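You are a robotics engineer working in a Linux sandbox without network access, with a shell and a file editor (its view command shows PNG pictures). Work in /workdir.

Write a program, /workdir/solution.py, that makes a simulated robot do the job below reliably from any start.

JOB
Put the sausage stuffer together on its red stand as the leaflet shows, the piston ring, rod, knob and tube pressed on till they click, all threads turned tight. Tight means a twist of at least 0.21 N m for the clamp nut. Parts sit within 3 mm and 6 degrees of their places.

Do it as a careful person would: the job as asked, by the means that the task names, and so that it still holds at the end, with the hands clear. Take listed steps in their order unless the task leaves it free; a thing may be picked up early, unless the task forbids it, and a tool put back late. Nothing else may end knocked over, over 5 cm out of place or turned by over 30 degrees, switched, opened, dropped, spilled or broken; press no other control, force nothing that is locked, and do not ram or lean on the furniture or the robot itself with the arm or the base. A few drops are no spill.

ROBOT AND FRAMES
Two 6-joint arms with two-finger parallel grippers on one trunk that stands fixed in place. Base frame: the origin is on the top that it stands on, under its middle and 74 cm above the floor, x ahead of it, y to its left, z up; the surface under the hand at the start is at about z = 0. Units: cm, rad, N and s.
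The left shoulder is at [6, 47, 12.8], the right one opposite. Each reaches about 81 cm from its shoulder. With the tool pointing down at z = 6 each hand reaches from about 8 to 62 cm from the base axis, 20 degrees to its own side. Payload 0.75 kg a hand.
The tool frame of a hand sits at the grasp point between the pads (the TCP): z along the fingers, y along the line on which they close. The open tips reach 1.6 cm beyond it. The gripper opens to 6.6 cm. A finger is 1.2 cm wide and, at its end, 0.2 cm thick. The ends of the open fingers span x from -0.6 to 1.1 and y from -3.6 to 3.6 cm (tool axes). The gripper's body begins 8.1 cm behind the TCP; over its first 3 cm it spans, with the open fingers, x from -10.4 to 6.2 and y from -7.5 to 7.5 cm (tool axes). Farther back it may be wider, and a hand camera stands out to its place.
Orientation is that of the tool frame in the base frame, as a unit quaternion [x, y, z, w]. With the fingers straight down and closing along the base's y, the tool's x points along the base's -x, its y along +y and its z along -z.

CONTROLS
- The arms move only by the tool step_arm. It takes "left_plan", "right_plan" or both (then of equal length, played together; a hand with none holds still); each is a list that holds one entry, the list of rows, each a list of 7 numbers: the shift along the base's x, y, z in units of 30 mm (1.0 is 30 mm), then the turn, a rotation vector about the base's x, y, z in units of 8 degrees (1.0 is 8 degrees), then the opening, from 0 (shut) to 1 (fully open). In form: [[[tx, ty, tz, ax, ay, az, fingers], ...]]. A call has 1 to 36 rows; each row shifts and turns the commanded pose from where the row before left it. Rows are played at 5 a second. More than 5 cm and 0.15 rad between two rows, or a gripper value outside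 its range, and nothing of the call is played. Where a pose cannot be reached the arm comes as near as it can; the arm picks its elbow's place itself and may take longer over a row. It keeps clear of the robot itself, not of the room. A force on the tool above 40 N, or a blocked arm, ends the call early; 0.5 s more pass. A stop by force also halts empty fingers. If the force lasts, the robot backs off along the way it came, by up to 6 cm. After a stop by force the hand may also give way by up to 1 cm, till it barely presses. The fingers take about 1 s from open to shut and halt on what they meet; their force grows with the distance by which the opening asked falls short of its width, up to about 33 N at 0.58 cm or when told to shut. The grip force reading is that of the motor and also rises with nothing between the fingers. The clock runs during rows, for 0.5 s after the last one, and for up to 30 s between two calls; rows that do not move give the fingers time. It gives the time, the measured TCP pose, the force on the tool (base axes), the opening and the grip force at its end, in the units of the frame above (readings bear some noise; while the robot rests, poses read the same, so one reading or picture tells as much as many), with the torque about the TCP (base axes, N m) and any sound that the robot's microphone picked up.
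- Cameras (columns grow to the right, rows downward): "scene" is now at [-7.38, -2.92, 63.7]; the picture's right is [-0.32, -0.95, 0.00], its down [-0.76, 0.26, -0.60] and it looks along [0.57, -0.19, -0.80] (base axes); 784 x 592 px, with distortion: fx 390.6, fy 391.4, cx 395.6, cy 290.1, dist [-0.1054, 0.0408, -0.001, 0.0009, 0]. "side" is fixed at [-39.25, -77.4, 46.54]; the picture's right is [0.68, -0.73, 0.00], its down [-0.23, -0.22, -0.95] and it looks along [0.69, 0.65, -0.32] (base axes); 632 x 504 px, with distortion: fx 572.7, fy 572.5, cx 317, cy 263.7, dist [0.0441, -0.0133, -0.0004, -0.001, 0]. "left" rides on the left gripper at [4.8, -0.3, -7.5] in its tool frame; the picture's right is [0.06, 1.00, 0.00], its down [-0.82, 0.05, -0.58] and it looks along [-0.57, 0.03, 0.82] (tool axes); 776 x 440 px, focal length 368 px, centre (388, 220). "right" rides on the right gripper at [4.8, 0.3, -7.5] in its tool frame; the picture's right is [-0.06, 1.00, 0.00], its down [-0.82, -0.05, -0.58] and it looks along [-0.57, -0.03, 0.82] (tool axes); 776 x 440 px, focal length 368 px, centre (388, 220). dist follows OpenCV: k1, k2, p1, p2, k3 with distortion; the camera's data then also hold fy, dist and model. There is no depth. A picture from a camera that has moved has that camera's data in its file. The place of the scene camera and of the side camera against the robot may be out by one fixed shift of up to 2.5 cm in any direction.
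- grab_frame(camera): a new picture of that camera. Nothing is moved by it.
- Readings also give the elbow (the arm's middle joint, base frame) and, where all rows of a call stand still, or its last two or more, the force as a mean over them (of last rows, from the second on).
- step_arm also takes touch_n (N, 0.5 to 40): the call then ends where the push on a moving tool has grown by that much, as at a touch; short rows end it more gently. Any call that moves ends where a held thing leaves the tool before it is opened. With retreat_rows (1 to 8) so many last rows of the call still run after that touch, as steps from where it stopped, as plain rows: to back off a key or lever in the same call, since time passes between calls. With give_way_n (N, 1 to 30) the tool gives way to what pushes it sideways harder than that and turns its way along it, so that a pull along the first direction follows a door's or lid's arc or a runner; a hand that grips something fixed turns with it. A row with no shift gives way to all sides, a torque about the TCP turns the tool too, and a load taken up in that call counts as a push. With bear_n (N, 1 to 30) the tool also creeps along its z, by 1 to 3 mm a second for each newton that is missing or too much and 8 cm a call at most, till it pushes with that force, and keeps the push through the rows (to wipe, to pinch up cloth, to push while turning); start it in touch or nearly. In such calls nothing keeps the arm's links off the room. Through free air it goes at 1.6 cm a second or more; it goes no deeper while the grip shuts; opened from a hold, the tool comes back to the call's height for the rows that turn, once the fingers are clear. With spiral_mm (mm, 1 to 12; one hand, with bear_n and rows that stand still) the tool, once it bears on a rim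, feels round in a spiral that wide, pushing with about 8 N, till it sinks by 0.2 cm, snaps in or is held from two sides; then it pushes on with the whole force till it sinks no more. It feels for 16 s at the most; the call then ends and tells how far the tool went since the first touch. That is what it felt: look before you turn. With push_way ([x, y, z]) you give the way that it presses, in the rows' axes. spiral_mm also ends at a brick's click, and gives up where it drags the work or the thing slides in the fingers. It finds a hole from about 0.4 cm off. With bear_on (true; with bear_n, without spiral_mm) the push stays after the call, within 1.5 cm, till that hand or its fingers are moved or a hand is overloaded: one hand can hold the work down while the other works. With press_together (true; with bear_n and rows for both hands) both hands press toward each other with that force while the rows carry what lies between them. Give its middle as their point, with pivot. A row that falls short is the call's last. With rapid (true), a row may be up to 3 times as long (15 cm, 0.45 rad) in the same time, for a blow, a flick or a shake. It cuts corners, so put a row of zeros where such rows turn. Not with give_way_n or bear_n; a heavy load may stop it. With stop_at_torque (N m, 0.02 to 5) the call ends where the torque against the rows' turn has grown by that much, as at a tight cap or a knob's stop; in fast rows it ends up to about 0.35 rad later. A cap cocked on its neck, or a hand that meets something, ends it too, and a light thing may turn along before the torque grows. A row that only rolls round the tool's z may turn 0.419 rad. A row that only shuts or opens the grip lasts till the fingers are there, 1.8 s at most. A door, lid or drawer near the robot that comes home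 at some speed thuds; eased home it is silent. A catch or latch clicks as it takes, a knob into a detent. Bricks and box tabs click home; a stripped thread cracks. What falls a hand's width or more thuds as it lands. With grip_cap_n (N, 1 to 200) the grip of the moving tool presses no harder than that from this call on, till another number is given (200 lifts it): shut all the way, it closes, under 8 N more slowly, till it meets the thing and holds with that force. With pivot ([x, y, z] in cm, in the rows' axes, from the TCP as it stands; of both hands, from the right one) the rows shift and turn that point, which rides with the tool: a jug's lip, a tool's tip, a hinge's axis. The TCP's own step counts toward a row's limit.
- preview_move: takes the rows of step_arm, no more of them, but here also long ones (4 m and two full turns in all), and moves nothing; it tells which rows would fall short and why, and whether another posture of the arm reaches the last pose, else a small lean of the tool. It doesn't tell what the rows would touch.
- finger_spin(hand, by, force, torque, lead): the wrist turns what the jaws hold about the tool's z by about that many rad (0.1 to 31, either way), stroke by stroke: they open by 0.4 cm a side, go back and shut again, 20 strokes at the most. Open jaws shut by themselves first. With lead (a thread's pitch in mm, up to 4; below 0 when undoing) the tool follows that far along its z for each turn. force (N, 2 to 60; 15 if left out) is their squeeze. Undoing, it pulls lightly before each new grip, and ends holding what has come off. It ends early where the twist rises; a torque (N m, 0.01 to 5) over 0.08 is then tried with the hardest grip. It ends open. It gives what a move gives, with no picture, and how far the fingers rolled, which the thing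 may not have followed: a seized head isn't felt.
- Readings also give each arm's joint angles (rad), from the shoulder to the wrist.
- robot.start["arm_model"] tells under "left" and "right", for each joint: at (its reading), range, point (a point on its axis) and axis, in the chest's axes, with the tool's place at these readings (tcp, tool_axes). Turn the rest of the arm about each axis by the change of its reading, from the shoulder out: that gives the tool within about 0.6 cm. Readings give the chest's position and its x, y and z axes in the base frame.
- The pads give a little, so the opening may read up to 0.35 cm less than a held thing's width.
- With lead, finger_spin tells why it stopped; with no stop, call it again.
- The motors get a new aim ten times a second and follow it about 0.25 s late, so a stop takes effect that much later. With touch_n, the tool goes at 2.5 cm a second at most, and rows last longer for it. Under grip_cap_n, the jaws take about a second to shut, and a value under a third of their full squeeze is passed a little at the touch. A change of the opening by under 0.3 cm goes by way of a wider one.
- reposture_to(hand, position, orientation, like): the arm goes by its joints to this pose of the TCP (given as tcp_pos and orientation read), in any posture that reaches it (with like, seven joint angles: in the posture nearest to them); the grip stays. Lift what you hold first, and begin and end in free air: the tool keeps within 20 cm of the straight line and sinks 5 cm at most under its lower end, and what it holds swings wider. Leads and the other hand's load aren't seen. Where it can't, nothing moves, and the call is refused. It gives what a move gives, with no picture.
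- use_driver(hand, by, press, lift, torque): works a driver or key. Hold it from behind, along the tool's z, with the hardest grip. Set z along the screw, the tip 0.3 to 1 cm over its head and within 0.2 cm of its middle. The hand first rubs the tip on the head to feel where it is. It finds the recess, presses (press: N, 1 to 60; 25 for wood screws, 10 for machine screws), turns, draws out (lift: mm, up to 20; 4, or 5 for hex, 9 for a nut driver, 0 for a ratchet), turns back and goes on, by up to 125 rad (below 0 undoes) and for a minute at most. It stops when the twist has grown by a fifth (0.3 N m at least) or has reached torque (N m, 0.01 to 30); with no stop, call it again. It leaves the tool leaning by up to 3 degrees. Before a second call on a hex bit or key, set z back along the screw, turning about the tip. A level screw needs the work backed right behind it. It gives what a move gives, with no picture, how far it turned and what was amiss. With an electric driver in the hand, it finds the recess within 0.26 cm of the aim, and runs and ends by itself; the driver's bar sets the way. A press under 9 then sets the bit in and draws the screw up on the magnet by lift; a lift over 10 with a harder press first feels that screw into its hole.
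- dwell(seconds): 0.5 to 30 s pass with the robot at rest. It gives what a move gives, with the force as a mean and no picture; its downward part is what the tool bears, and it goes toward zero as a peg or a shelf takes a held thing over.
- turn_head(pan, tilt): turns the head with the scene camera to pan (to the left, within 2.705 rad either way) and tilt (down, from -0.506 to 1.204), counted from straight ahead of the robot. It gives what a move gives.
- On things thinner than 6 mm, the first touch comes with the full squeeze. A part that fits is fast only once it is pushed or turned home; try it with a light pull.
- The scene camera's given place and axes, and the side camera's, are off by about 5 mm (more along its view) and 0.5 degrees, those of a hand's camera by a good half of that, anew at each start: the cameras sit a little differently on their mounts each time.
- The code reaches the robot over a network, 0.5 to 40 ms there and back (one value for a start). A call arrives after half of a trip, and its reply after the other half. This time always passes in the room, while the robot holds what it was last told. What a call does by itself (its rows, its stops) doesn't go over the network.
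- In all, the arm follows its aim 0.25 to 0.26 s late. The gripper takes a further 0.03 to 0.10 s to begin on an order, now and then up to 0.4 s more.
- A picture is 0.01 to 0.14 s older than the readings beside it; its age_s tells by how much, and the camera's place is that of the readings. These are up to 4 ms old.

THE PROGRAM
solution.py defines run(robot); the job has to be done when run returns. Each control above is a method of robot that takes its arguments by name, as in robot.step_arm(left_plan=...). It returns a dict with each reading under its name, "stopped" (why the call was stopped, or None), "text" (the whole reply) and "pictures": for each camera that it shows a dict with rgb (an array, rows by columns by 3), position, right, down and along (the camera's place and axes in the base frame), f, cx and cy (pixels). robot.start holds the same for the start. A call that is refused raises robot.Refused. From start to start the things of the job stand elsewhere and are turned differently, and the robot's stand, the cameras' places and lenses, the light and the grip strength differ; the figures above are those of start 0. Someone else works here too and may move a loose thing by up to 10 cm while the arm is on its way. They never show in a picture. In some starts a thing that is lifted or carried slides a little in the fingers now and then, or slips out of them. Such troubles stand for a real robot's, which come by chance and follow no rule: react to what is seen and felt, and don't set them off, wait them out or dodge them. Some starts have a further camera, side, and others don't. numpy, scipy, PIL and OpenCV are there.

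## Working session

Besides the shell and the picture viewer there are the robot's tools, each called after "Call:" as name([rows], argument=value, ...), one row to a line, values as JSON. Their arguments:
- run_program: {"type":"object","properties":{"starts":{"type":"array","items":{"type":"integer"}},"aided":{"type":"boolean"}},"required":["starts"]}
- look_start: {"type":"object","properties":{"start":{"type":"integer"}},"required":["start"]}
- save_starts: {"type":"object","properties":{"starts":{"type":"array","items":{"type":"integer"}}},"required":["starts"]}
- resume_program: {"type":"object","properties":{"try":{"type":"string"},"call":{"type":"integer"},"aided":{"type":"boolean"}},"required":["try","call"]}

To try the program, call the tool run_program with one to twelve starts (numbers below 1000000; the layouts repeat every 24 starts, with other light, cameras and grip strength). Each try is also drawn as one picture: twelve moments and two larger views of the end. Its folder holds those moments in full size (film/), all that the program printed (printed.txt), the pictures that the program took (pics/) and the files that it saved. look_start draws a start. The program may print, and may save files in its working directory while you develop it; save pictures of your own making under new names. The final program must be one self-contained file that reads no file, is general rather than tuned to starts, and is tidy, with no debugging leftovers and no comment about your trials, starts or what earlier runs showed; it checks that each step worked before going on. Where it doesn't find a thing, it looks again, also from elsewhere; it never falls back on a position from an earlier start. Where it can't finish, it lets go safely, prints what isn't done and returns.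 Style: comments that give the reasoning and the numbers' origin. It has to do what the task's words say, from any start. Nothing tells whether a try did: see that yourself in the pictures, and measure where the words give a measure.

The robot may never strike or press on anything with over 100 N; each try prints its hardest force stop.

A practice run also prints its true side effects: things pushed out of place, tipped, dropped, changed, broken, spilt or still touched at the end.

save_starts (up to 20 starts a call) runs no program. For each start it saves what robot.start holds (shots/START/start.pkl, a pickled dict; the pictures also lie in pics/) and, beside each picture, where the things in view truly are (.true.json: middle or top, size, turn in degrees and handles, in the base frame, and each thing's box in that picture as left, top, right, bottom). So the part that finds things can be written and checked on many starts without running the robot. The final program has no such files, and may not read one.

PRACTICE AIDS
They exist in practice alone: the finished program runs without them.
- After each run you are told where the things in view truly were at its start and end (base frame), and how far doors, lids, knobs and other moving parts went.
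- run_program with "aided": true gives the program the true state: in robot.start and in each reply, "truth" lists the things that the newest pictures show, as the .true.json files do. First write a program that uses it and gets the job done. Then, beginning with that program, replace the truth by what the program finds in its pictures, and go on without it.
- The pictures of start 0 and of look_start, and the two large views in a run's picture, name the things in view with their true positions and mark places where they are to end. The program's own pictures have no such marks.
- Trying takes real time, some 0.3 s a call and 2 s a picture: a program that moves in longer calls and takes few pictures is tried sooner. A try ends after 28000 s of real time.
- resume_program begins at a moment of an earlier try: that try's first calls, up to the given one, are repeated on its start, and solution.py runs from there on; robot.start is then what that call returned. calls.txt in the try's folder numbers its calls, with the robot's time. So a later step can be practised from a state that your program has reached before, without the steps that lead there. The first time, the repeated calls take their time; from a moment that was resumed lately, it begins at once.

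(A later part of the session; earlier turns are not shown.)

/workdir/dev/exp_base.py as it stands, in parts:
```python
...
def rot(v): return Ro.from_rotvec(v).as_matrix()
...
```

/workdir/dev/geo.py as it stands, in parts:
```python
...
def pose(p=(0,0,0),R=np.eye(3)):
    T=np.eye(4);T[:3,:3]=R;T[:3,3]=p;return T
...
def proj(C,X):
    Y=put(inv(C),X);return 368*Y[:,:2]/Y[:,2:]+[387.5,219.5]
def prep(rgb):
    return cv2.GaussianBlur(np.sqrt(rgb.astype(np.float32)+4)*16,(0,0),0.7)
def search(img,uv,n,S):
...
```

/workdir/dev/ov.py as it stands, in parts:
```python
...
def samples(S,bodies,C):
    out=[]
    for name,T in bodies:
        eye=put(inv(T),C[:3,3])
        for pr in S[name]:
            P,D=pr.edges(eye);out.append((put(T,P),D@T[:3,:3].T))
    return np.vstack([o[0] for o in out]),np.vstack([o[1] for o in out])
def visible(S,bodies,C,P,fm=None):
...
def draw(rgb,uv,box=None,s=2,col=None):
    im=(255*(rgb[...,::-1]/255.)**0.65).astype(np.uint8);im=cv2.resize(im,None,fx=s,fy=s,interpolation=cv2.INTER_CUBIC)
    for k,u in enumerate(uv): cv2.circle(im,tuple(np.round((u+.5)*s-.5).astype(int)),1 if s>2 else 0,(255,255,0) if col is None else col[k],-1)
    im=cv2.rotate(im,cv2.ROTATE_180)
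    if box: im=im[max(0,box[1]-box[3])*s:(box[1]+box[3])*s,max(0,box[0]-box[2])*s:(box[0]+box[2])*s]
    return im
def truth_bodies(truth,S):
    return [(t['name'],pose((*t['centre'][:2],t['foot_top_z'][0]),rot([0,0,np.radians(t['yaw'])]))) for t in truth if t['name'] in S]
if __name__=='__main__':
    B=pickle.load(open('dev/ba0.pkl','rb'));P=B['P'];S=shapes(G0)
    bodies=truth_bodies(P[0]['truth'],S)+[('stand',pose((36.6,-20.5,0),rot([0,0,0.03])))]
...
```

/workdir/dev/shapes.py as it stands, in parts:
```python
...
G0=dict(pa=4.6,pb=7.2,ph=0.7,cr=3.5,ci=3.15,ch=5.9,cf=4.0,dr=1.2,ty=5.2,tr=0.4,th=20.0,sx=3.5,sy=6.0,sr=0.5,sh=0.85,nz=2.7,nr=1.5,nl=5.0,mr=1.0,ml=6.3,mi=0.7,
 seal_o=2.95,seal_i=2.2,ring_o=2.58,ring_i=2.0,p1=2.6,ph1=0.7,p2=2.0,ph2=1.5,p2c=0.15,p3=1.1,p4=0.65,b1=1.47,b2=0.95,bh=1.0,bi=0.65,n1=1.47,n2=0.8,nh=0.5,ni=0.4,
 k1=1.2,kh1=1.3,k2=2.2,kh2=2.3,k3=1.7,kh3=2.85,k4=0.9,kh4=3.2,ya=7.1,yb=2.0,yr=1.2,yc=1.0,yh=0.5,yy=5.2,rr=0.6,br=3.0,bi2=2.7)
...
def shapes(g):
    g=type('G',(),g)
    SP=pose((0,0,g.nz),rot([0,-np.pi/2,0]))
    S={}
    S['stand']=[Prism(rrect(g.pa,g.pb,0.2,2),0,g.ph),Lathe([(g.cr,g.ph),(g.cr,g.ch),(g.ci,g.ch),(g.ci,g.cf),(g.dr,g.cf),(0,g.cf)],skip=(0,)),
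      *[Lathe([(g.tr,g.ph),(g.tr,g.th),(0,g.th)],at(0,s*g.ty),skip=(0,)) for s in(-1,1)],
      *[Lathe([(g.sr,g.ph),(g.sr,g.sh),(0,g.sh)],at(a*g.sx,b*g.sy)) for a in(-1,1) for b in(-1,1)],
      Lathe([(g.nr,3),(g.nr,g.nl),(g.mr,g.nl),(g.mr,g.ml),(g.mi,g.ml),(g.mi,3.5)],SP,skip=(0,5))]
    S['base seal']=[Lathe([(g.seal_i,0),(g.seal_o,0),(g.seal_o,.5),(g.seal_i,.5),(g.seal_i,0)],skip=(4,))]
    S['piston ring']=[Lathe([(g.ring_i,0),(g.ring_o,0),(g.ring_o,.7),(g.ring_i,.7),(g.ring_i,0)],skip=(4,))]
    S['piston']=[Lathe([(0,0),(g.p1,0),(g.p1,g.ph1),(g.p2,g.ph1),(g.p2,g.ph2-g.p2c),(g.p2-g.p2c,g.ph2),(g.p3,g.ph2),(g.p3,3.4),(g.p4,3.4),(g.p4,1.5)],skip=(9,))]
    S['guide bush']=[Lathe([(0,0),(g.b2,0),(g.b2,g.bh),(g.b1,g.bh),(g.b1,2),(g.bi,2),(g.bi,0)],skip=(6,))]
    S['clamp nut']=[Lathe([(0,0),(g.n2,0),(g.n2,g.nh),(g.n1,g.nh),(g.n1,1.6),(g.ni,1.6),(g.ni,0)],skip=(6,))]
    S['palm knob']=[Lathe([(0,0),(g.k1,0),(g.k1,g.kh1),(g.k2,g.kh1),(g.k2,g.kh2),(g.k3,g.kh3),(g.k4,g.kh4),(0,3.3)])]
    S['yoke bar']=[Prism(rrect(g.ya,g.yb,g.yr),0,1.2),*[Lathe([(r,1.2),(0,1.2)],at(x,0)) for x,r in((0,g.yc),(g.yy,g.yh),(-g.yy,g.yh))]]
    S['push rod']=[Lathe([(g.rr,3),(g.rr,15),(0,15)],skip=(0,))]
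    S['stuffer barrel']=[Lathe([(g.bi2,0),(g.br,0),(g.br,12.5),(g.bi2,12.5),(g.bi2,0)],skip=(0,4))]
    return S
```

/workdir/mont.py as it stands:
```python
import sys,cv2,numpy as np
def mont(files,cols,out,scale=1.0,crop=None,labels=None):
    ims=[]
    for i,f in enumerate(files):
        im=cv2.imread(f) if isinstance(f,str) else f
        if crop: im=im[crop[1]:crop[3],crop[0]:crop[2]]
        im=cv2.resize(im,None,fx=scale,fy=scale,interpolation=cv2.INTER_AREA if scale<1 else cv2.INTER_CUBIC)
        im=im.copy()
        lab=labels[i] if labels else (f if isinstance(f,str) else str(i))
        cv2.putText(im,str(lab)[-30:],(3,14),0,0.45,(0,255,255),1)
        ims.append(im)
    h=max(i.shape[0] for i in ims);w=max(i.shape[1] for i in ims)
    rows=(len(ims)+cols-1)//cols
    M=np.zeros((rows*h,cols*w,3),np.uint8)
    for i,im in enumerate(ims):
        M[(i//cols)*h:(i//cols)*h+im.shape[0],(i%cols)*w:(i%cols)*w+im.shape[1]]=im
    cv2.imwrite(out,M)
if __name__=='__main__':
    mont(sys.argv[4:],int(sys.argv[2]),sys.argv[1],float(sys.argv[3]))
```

View /workdir/v/a.png

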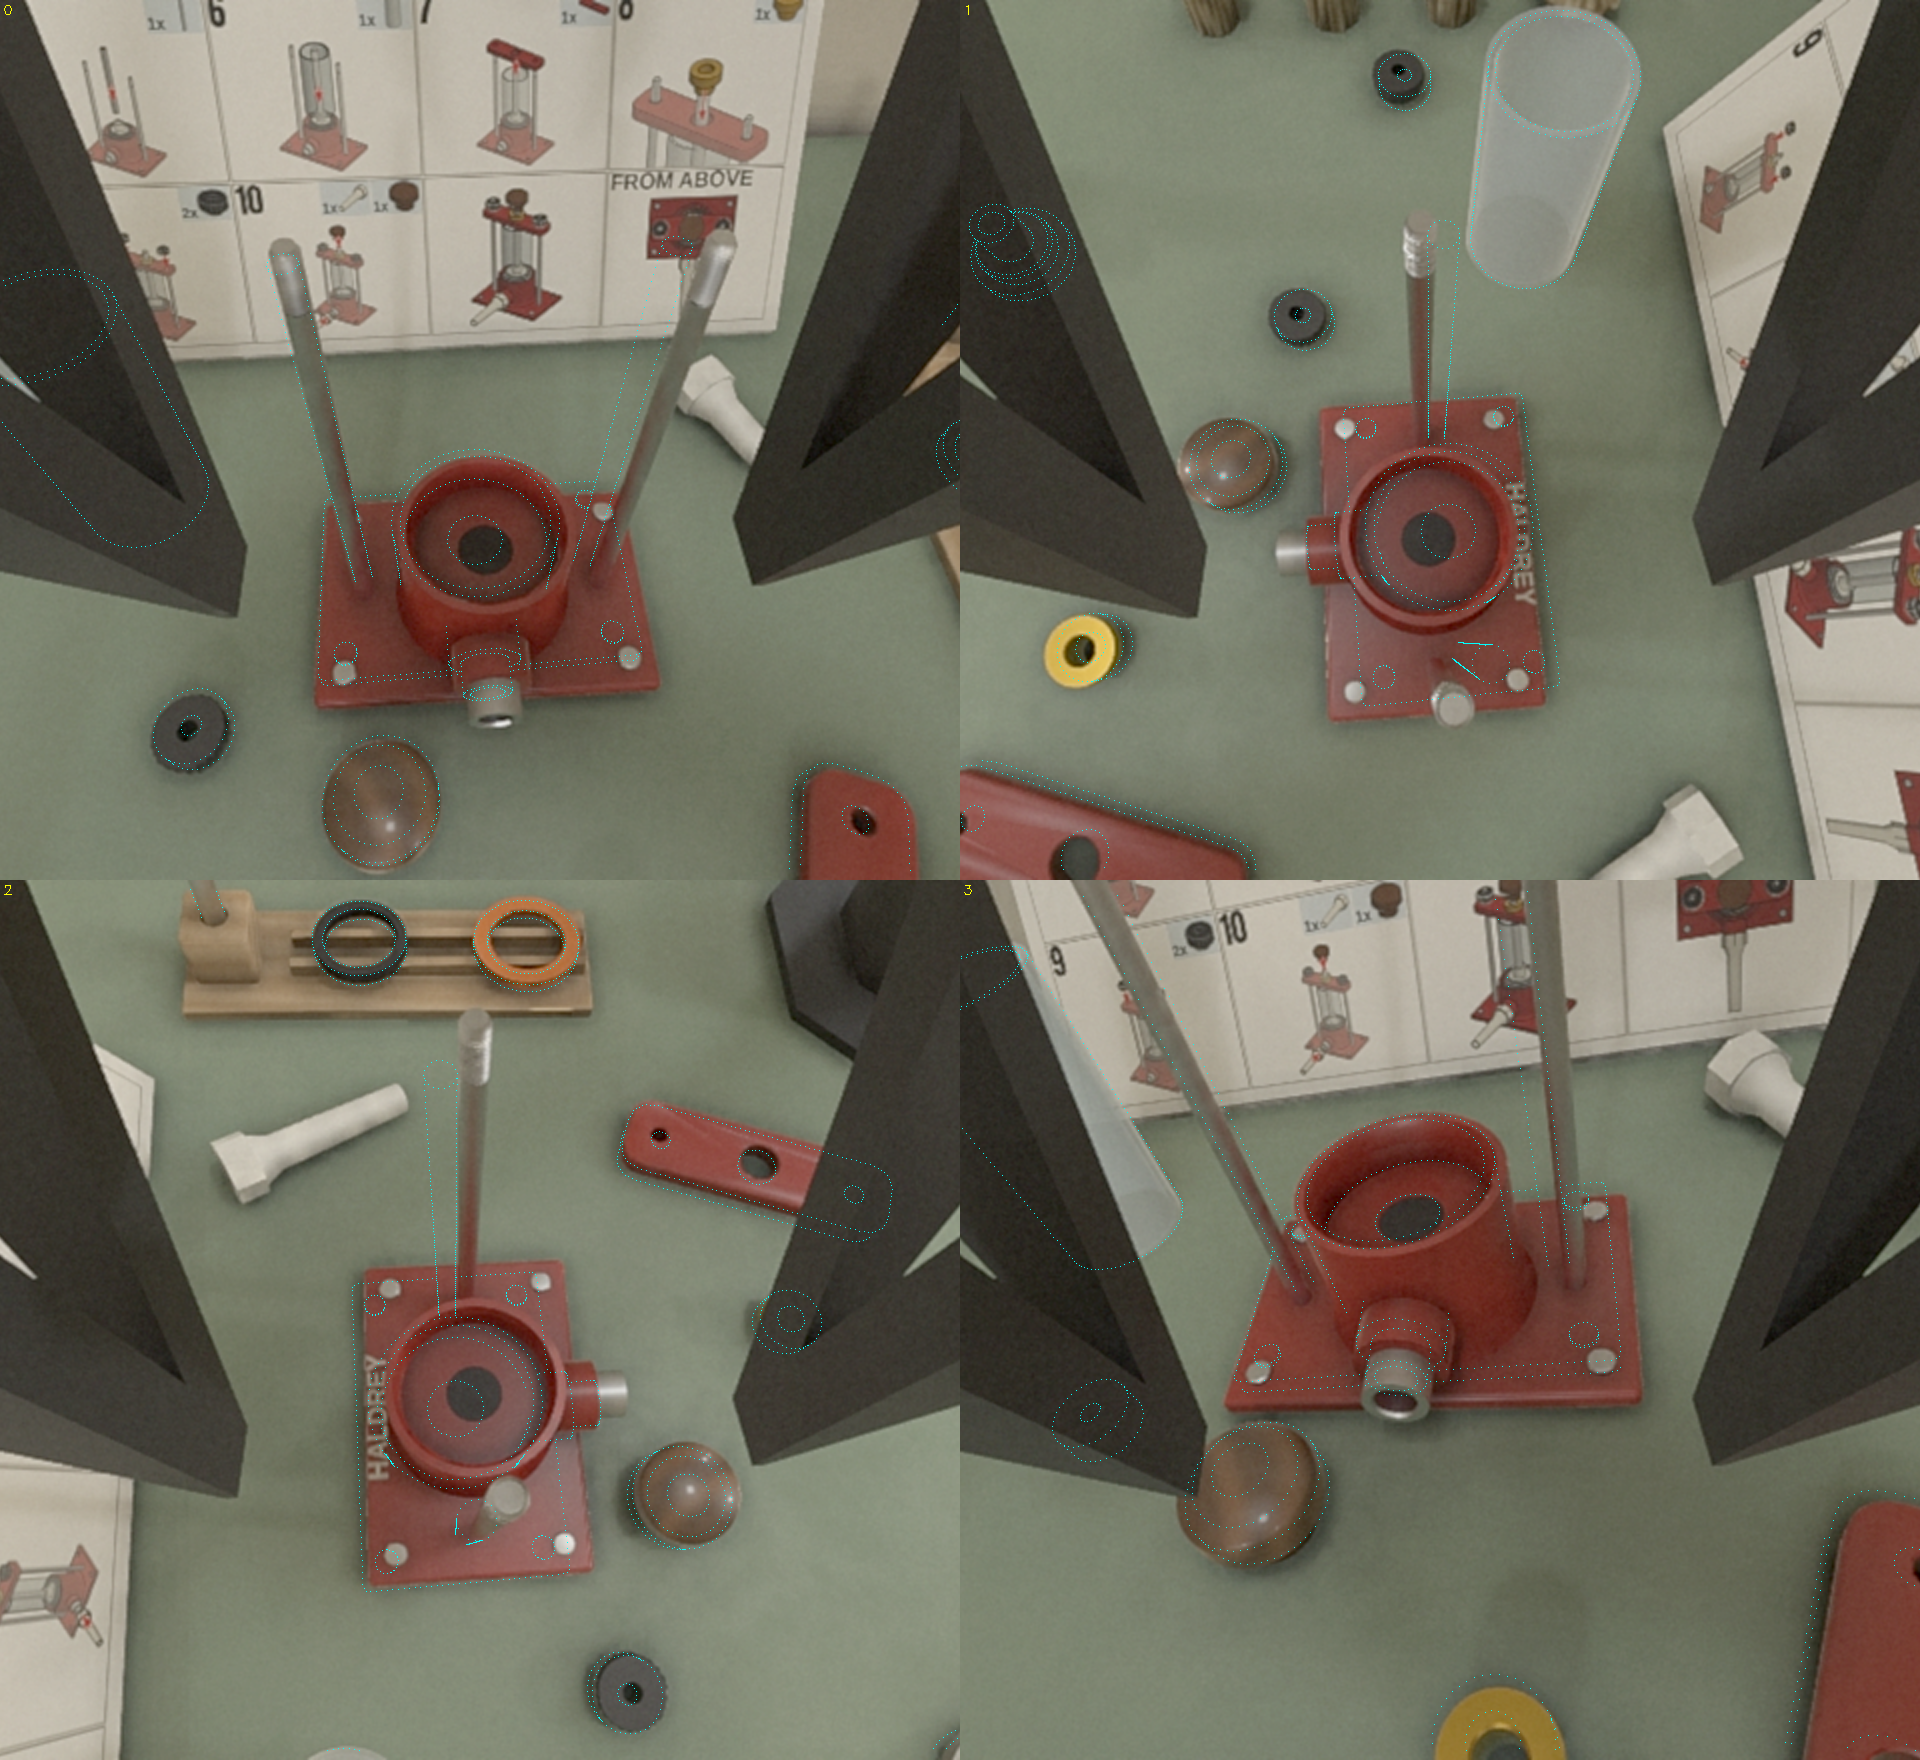

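```bash
cd /workdir; cat > dev/fitgeo.py <<'E'
from ov import *
import scipy.sparse as sp
np.set_printoptions(precision=2,suppress=True,linewidth=200)
B=pickle.load(open('dev/ba0.pkl','rb'));P=B['P']
Gy=np.array([cv2.cvtColor(e['pic']['rgb'],cv2.COLOR_RGB2GRAY) for e in P])
fm=(np.percentile(Gy,80,axis=0)<45).astype(np.uint8); fm=cv2.dilate(fm,np.ones((13,13)))
imgs=[prep(e['pic']['rgb']) for e in P]
g=dict(G0);g.update(ty=5.5,pb=7.5,sx=3.7,sy=6.35,th=20.5,dr=1.1,sr=.45,pa=4.75,ch=5.8,nl=5.0,ml=6.3,ya=7.1,yy=5.5,ci=3.05)
S=shapes(g)
tb=truth_bodies(P[0]['truth'],S)+[('stand',pose((35.9,-20.85,0),rot([0,0,0.03])))]
Cs=[pose(c,R) for c,R in zip(B['c'],B['R'])];C0=[C.copy() for C in Cs]
keys=list(g);g0=np.array([g[k] for k in keys]);ng=len(keys);nb=len(tb);n=len(P)
xb=np.zeros((nb,3));xg=g0.copy();xc=np.zeros((n,6))
def bod(xb): return [(nm,pose(T[:3,3]+[x[0],x[1],0],rot([0,0,x[2]])@T[:3,:3])) for (nm,T),x in zip(tb,xb)]
def skew(v):
    S=np.zeros(v.shape[:-1]+(3,3));S[...,0,1]=-v[...,2];S[...,0,2]=v[...,1];S[...,1,2]=-v[...,0];return S-np.swapaxes(S,-1,-2)
N=ng+3*nb+6*n
XS=B['X'].copy();good=np.linalg.norm(B['r'],axis=1)<0.7;ci,pi,uvs=B['ci'][good],B['pi'][good],B['uv'][good]
for it,Sr in enumerate([7,7,6,6,5,5,4,4,3,3,2.5,2,2,2]):
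    S=shapes(dict(zip(keys,xg)));bodies=bod(xb)
    dS=[shapes(dict(zip(keys,xg+1e-5*np.eye(ng)[k]))) for k in range(ng)]
    if it==0:
        dep={nm:[k for k in range(ng) if not np.allclose(samples(S,[(nm,np.eye(4))],pose((30,10,30)))[0],samples(dS[k],[(nm,np.eye(4))],pose((30,10,30)))[0],atol=1e-8,rtol=0,equal_nan=True)] for nm in S}
    NT=N+3*len(XS);H=np.zeros((NT,NT));b=np.zeros(NT);rs=[]
    for i in range(n):
        C=Cs[i]
        for bi,(nm,T) in enumerate(bodies):
            X,D=samples(S,[(nm,T)],C);v=visible(S,bodies,C,X,fm)
            if v.sum()<5: continue
            X=X[v];D=D[v];uv=proj(C,X);t=proj(C,X+1e-3*D)-uv;t/=np.linalg.norm(t,axis=1)[:,None];nn=np.c_[-t[:,1],t[:,0]]
            off,mag=search(imgs[i],uv,nn,Sr if i<22 or it>3 else 9)
            w=np.clip((mag-2)/8,0,1)/(1+(off/(0.3*Sr))**2)/0.7**2
            Y=put(inv(C),X);Jp=np.c_[368*nn/Y[:,2:],-368*(nn*Y[:,:2]).sum(1)/Y[:,2]**2]@C[:3,:3].T
            cols=list(ng+3*nb+6*i+np.arange(6))+list(ng+3*bi+np.arange(3))+dep[nm]
            J=np.c_[-Jp,np.cross(Jp,X-C[:3,3]),Jp[:,:2],np.cross(X-T[:3,3],Jp)[:,2]]
            if nm not in('stand','yoke bar'): J[:,8]=0
            for k in dep[nm]:
                X2=samples(dS[k],[(nm,T)],C)[0]
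                J=np.c_[J,np.nan_to_num(((X2[v]-X)*Jp).sum(1)/1e-5) if len(X2)==len(v) else 0*w]
            H[np.ix_(cols,cols)]+=J.T@(J*w[:,None]);b[cols]+=J.T@(w*off);rs+=list(np.abs(off[mag>6]))
    for i,p,u in zip(ci,pi,uvs):
        C=Cs[i];Y=put(inv(C),XS[p]);r=u-proj(C,XS[p:p+1])[0];Jp=np.array([[368/Y[2],0,-368*Y[0]/Y[2]**2],[0,368/Y[2],-368*Y[1]/Y[2]**2]])@C[:3,:3].T
        J=np.c_[-Jp,np.cross(Jp,XS[p]-C[:3,3]),Jp];cols=list(ng+3*nb+6*i+np.arange(6))+list(N+3*p+np.arange(3));w=1/.3**2/(1+r@r)
        H[np.ix_(cols,cols)]+=w*J.T@J;b[cols]+=w*J.T@r
    pb=np.tile([1/.03**2,1/.03**2,1/.01**2],(nb,1));pb[-1]=.1
    pr=np.r_[np.full(ng,1/.1**2),pb.ravel(),np.tile([4,4,4,2500,2500,2500],n),np.full(3*len(XS),1e-3)]
    x=np.r_[xg-g0,xb.ravel(),xc.ravel(),0*XS.ravel()]
    d=np.linalg.solve(H+np.diag(pr),b-pr*x)
    xg+=d[:ng];xb+=d[ng:ng+3*nb].reshape(-1,3);xc+=d[ng+3*nb:N].reshape(-1,6);XS+=d[N:].reshape(-1,3)
    Cs=[pose(C[:3,3]+x[:3],rot(x[3:])@C[:3,:3]) for C,x in zip(C0,xc)]
    print(it,np.median(rs),flush=True)
g=dict(zip(keys,xg));print({k:round(float(v),3) for k,v in g.items()});print(xb);print(bod(xb)[-1])
pickle.dump(dict(g=g,Cs=Cs,bodies=bod(xb),XS=XS),open('dev/geo0.pkl','wb'))
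S=shapes(g);bodies=bod(xb)
def im(i,box,s):
    C=Cs[i];X,D=samples(S,bodies,C);v=visible(S,bodies,C,X,fm);return draw(P[i]['pic']['rgb'],proj(C,X[v]),box,s)
mont([im(0,(388,230,160,140),3),im(11,(388,200,160,140),3),im(17,(388,180,160,140),3),im(20,(350,150,160,140),3)],2,'v/a.png')
mont([im(i,(cx,cy,70,70),4) for i,cx,cy in((22,388,220),(23,388,220),(25,388,210),(26,388,220),(29,332,220),(31,390,210),(33,385,220),(35,385,220),(27,385,220))],3,'v/b.png')
E
cd /workdir; time PYTHONPATH=dev python3 dev/fitgeo.py
```

```text
Traceback (most recent call last):
  File "/workdir/dev/fitgeo.py", line 1, in <module>
    from ov import *
  File "/workdir/dev/ov.py", line 2, in <module>
    from shapes import *
  File "/workdir/dev/shapes.py", line 1, in <module>
    from geo import *
  File "/workdir/dev/geo.py", line 1, in <module>
    import numpy as np, cv2
ModuleNotFoundError: No module named 'cv2'

real	0m0.211s
user	0m0.171s
sys	0m0.024s
```

View /workdir/v/a.png

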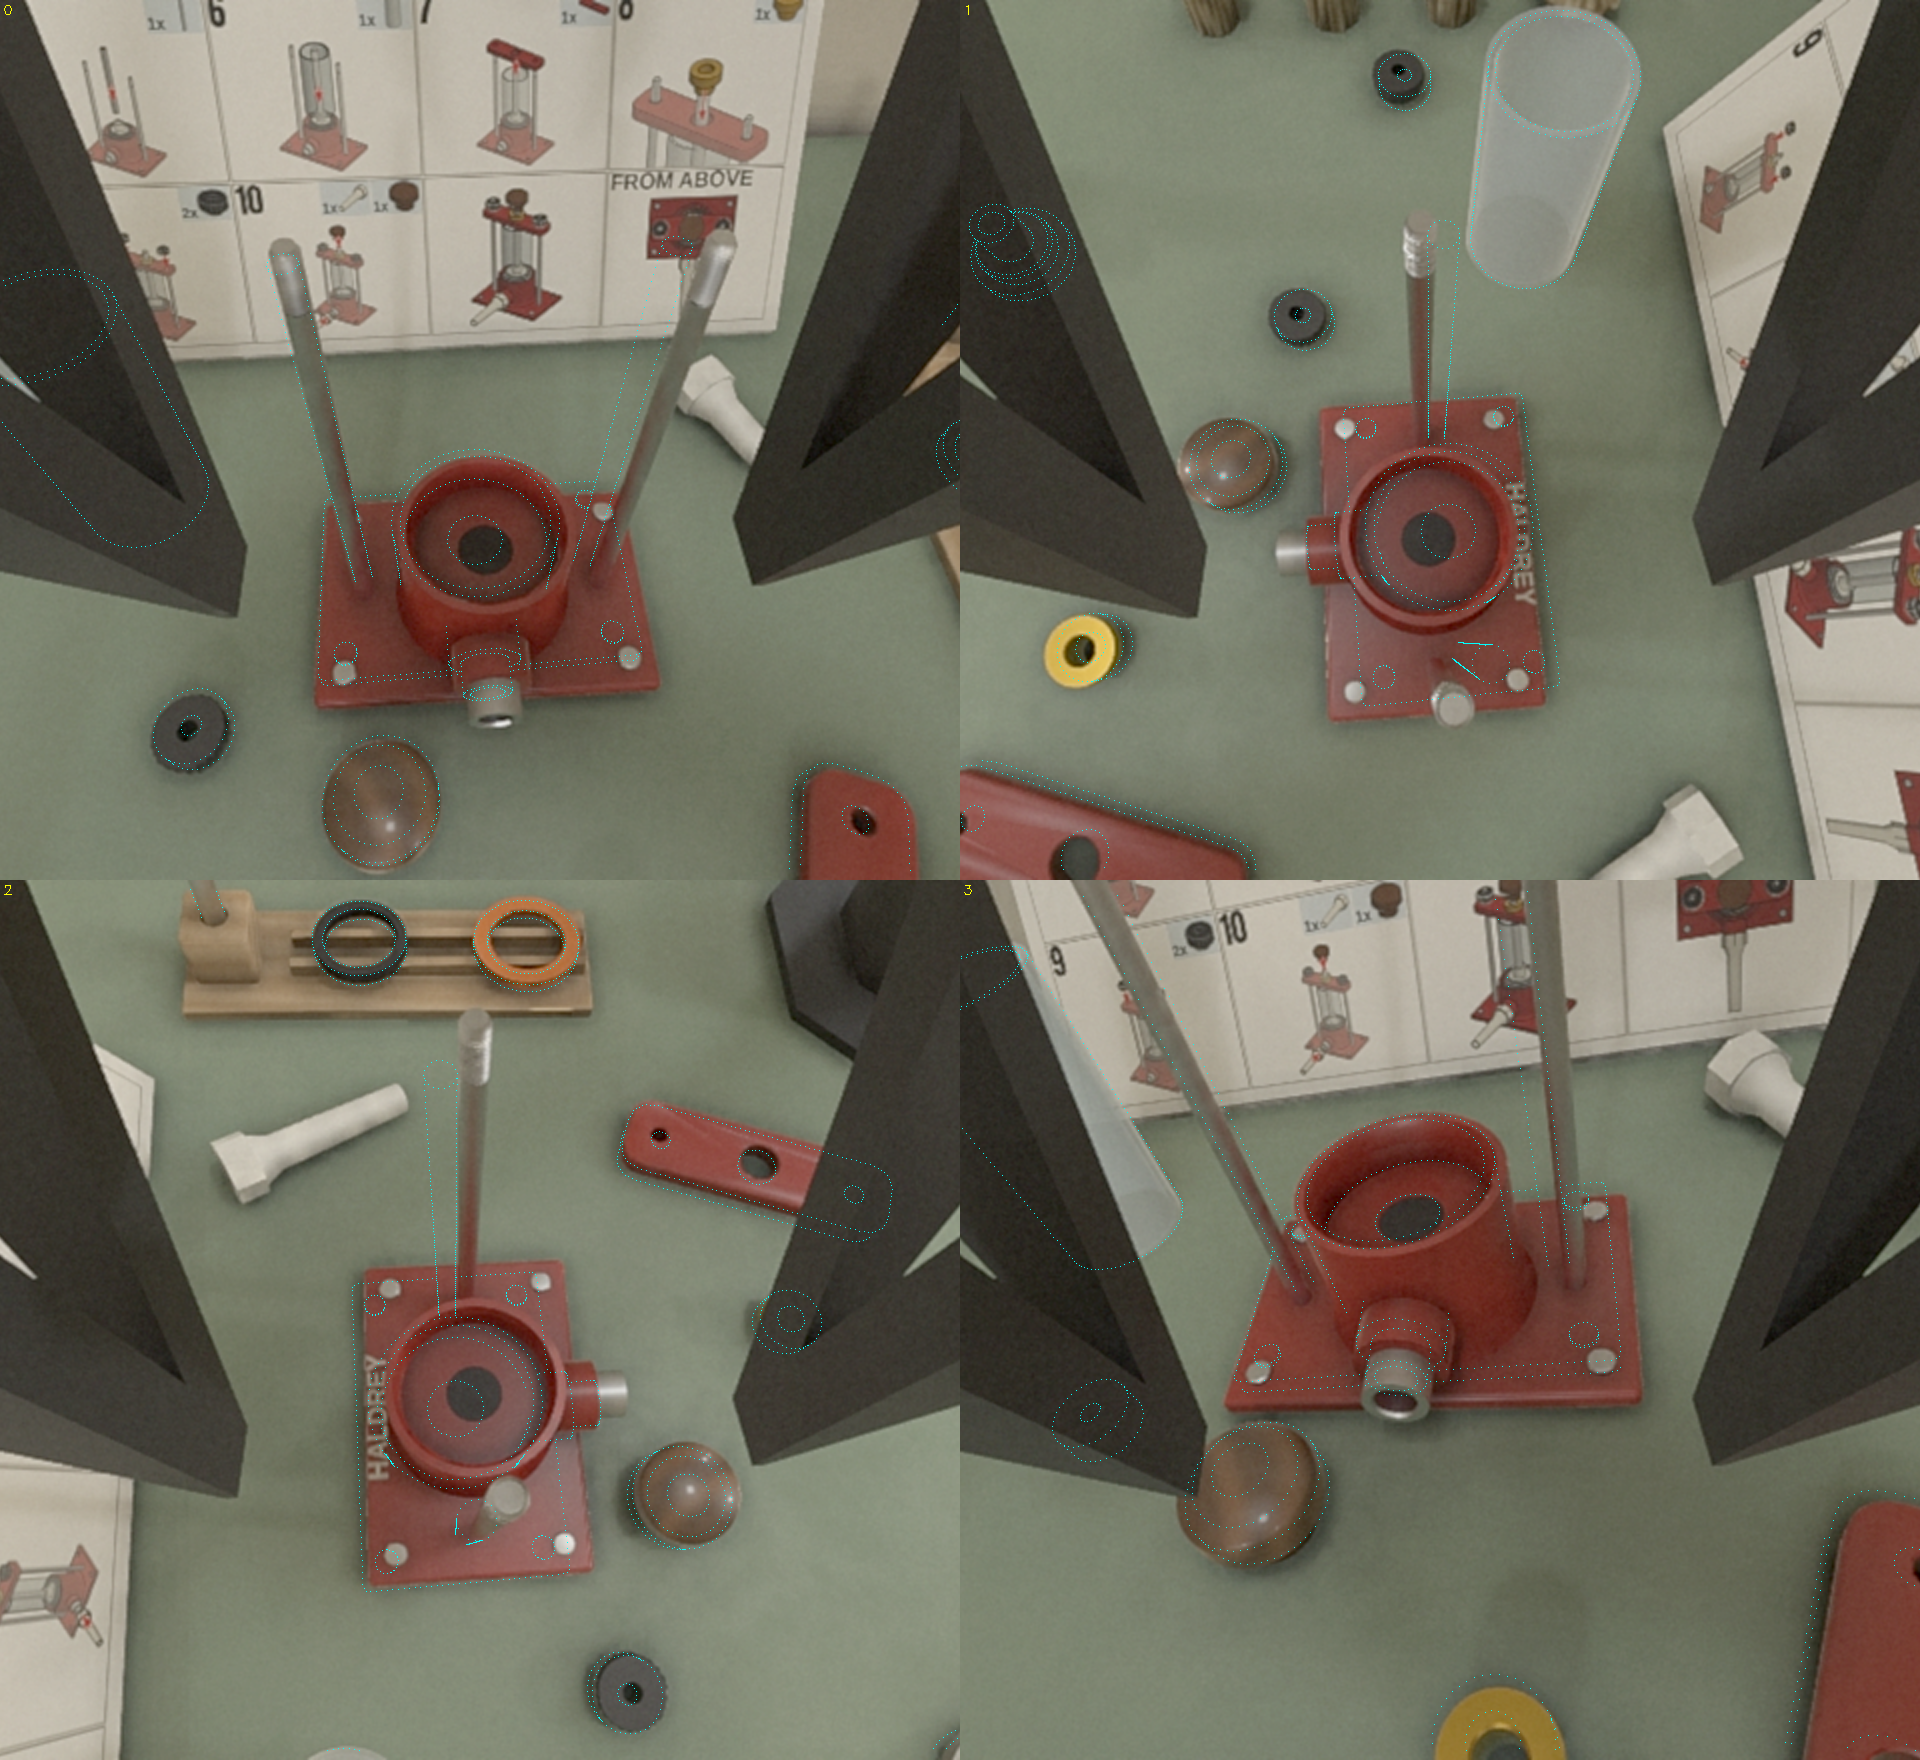

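View /workdir/v/b.png

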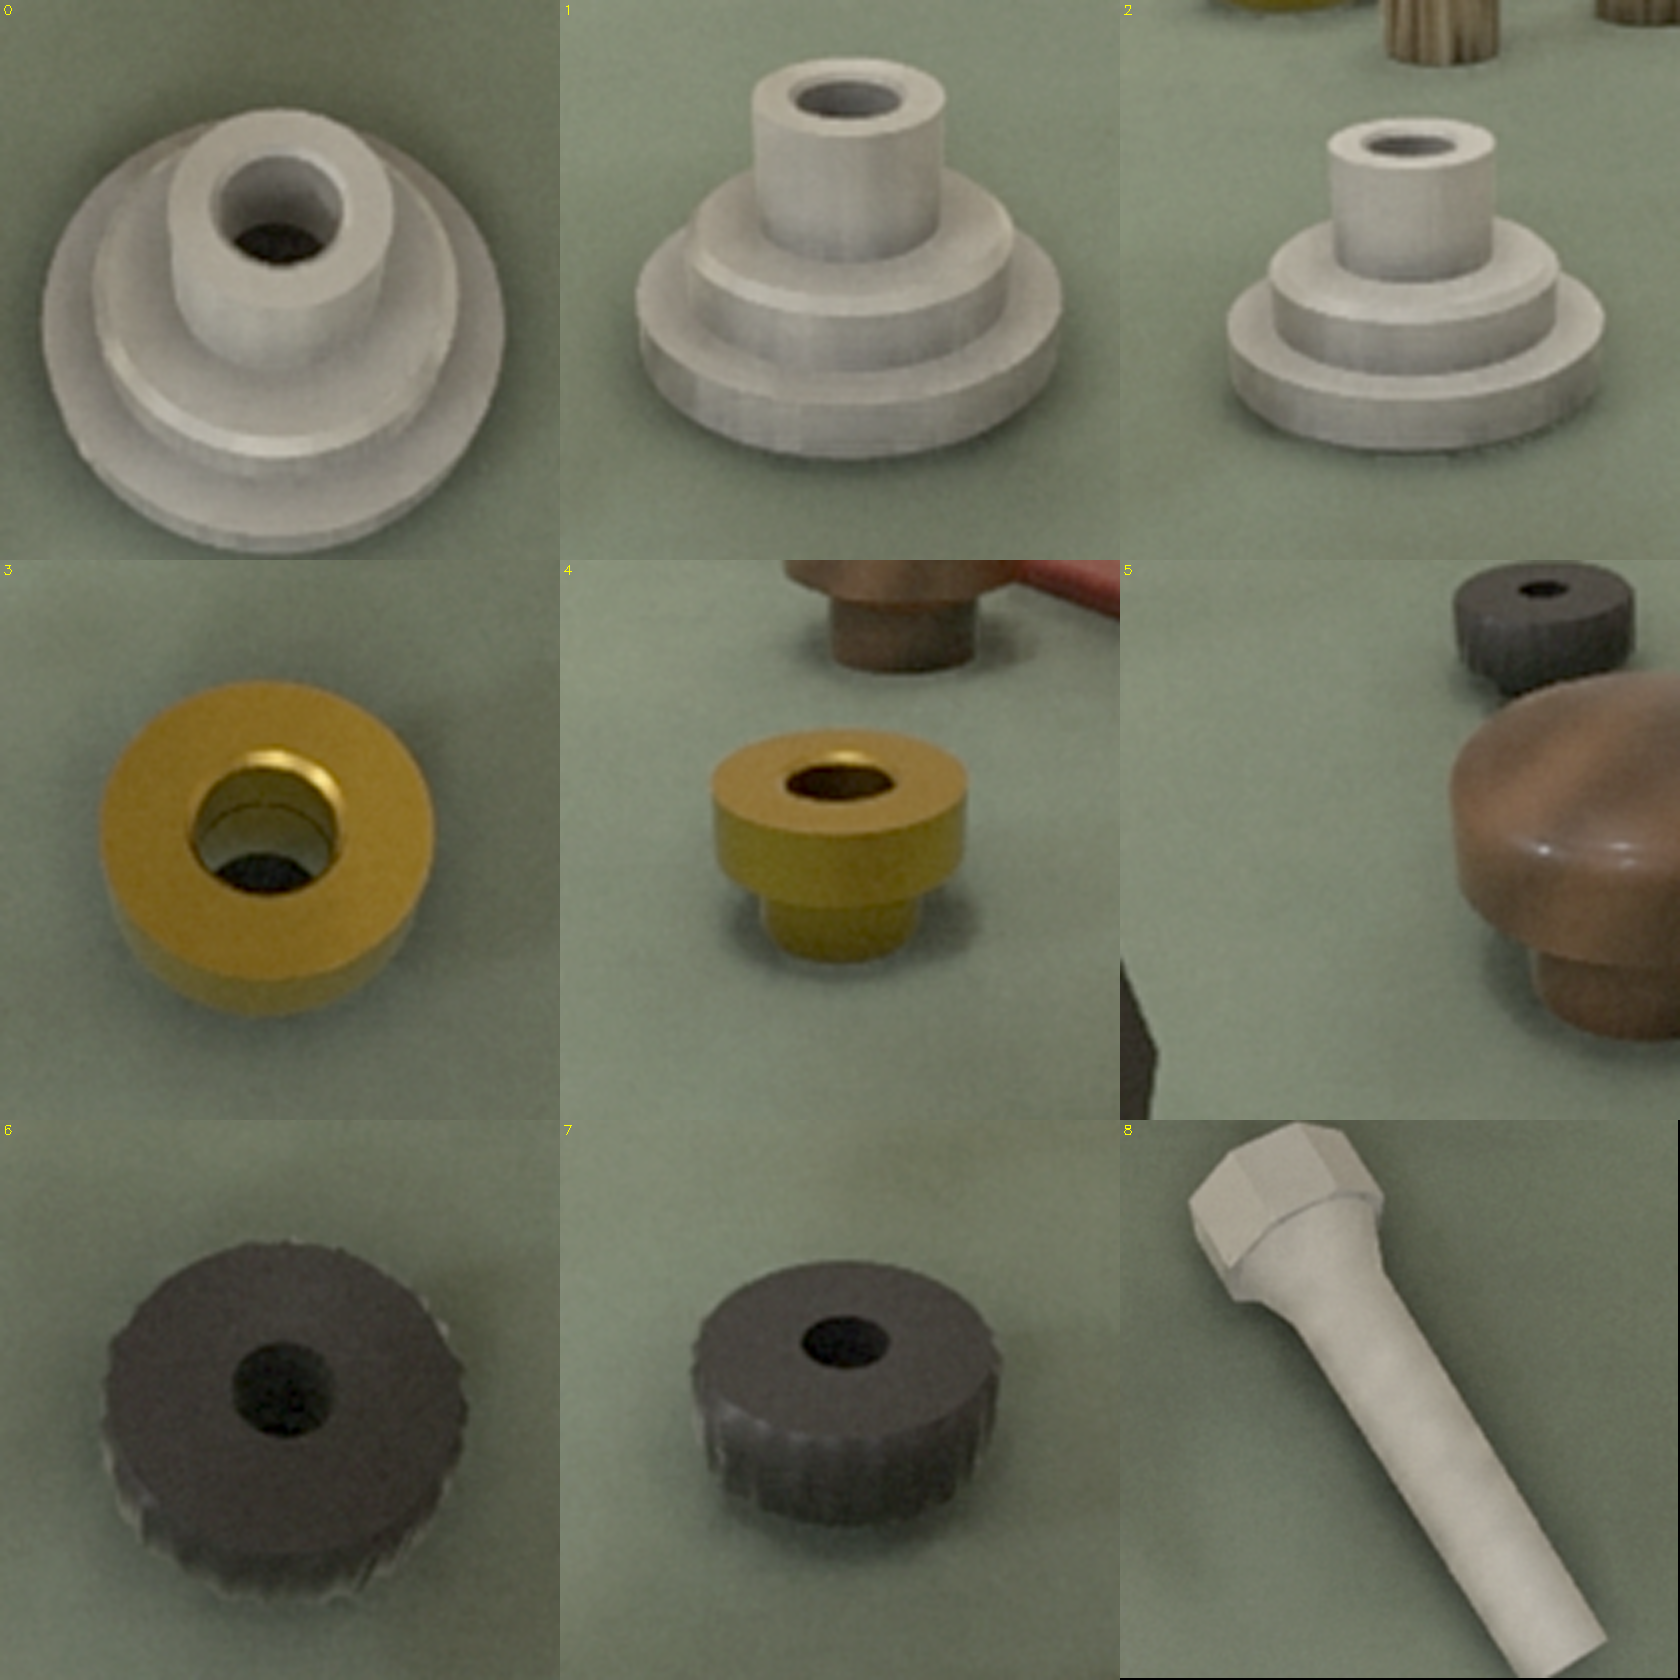

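```bash
cd /workdir; echo $PYTHONPATH; time python3 dev/fitgeo.py
```

```text
0 2.1619830578565598
1 1.303116463124752
2 0.8129836171865463
3 0.6197744682431221
4 0.5140834152698517
5 0.48902749456465244
6 0.44104408845305443
7 0.42276036739349365
8 0.386173851788044
9 0.3811647966504097
10 0.3612520396709442
11 0.35106271505355835
12 0.33821117877960205
13 0.33576876670122147
{'pa': 4.972, 'pb': 7.48, 'ph': 0.574, 'cr': 3.608, 'ci': 3.248, 'ch': 6.372, 'cf': 4.419, 'dr': 1.144, 'ty': 5.418, 'tr': 0.388, 'th': 20.718, 'sx': 3.721, 'sy': 6.227, 'sr': 0.475, 'sh': 0.95, 'nz': 2.986, 'nr': 1.536, 'nl': 5.267, 'mr': 1.063, 'ml': 6.561, 'mi': 0.649, 'seal_o': 2.988, 'seal_i': 2.09, 'ring_o': 2.581, 'ring_i': 2.053, 'p1': 2.76, 'ph1': 0.476, 'p2': 2.188, 'ph2': 1.052, 'p2c': 0.001, 'p3': 1.011, 'p4': 0.773, 'b1': 1.5, 'b2': 0.859, 'bh': 1.149, 'bi': 0.642, 'n1': 1.426, 'n2': 0.838, 'nh': 0.557, 'ni': 0.389, 'k1': 1.368, 'kh1': 1.57, 'k2': 2.176, 'kh2': 2.651, 'k3': 2.175, 'kh3': 2.66, 'k4': 0.889, 'kh4': 3.463, 'ya': 7.067, 'yb': 1.953, 'yr': 1.181, 'yc': 0.997, 'yh': 0.435, 'yy': 5.403, 'rr': 0.599, 'br': 3.045, 'bi2': 3.042}
[[ 0.02 -0.11  0.  ]
 [-0.   -0.    0.  ]
 [ 0.2   0.19  0.  ]
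 [-0.06 -0.09  0.  ]
 [-0.07 -0.04  0.  ]
 [ 0.02 -0.01  0.  ]
 [ 0.06 -0.01  0.  ]
 [-0.04  0.02  0.  ]
 [-0.1   0.03  0.  ]
 [-0.04 -0.01  0.  ]
 [ 0.02  0.05 -0.03]]
('stand', array([[  1.  ,  -0.  ,   0.  ,  35.92],
       [  0.  ,   1.  ,   0.  , -20.8 ],
       [  0.  ,   0.  ,   1.  ,   0.  ],
       [  0.  ,   0.  ,   0.  ,   1.  ]]))
real	0m52.243s
user	0m52.305s
sys	0m1.378s
```

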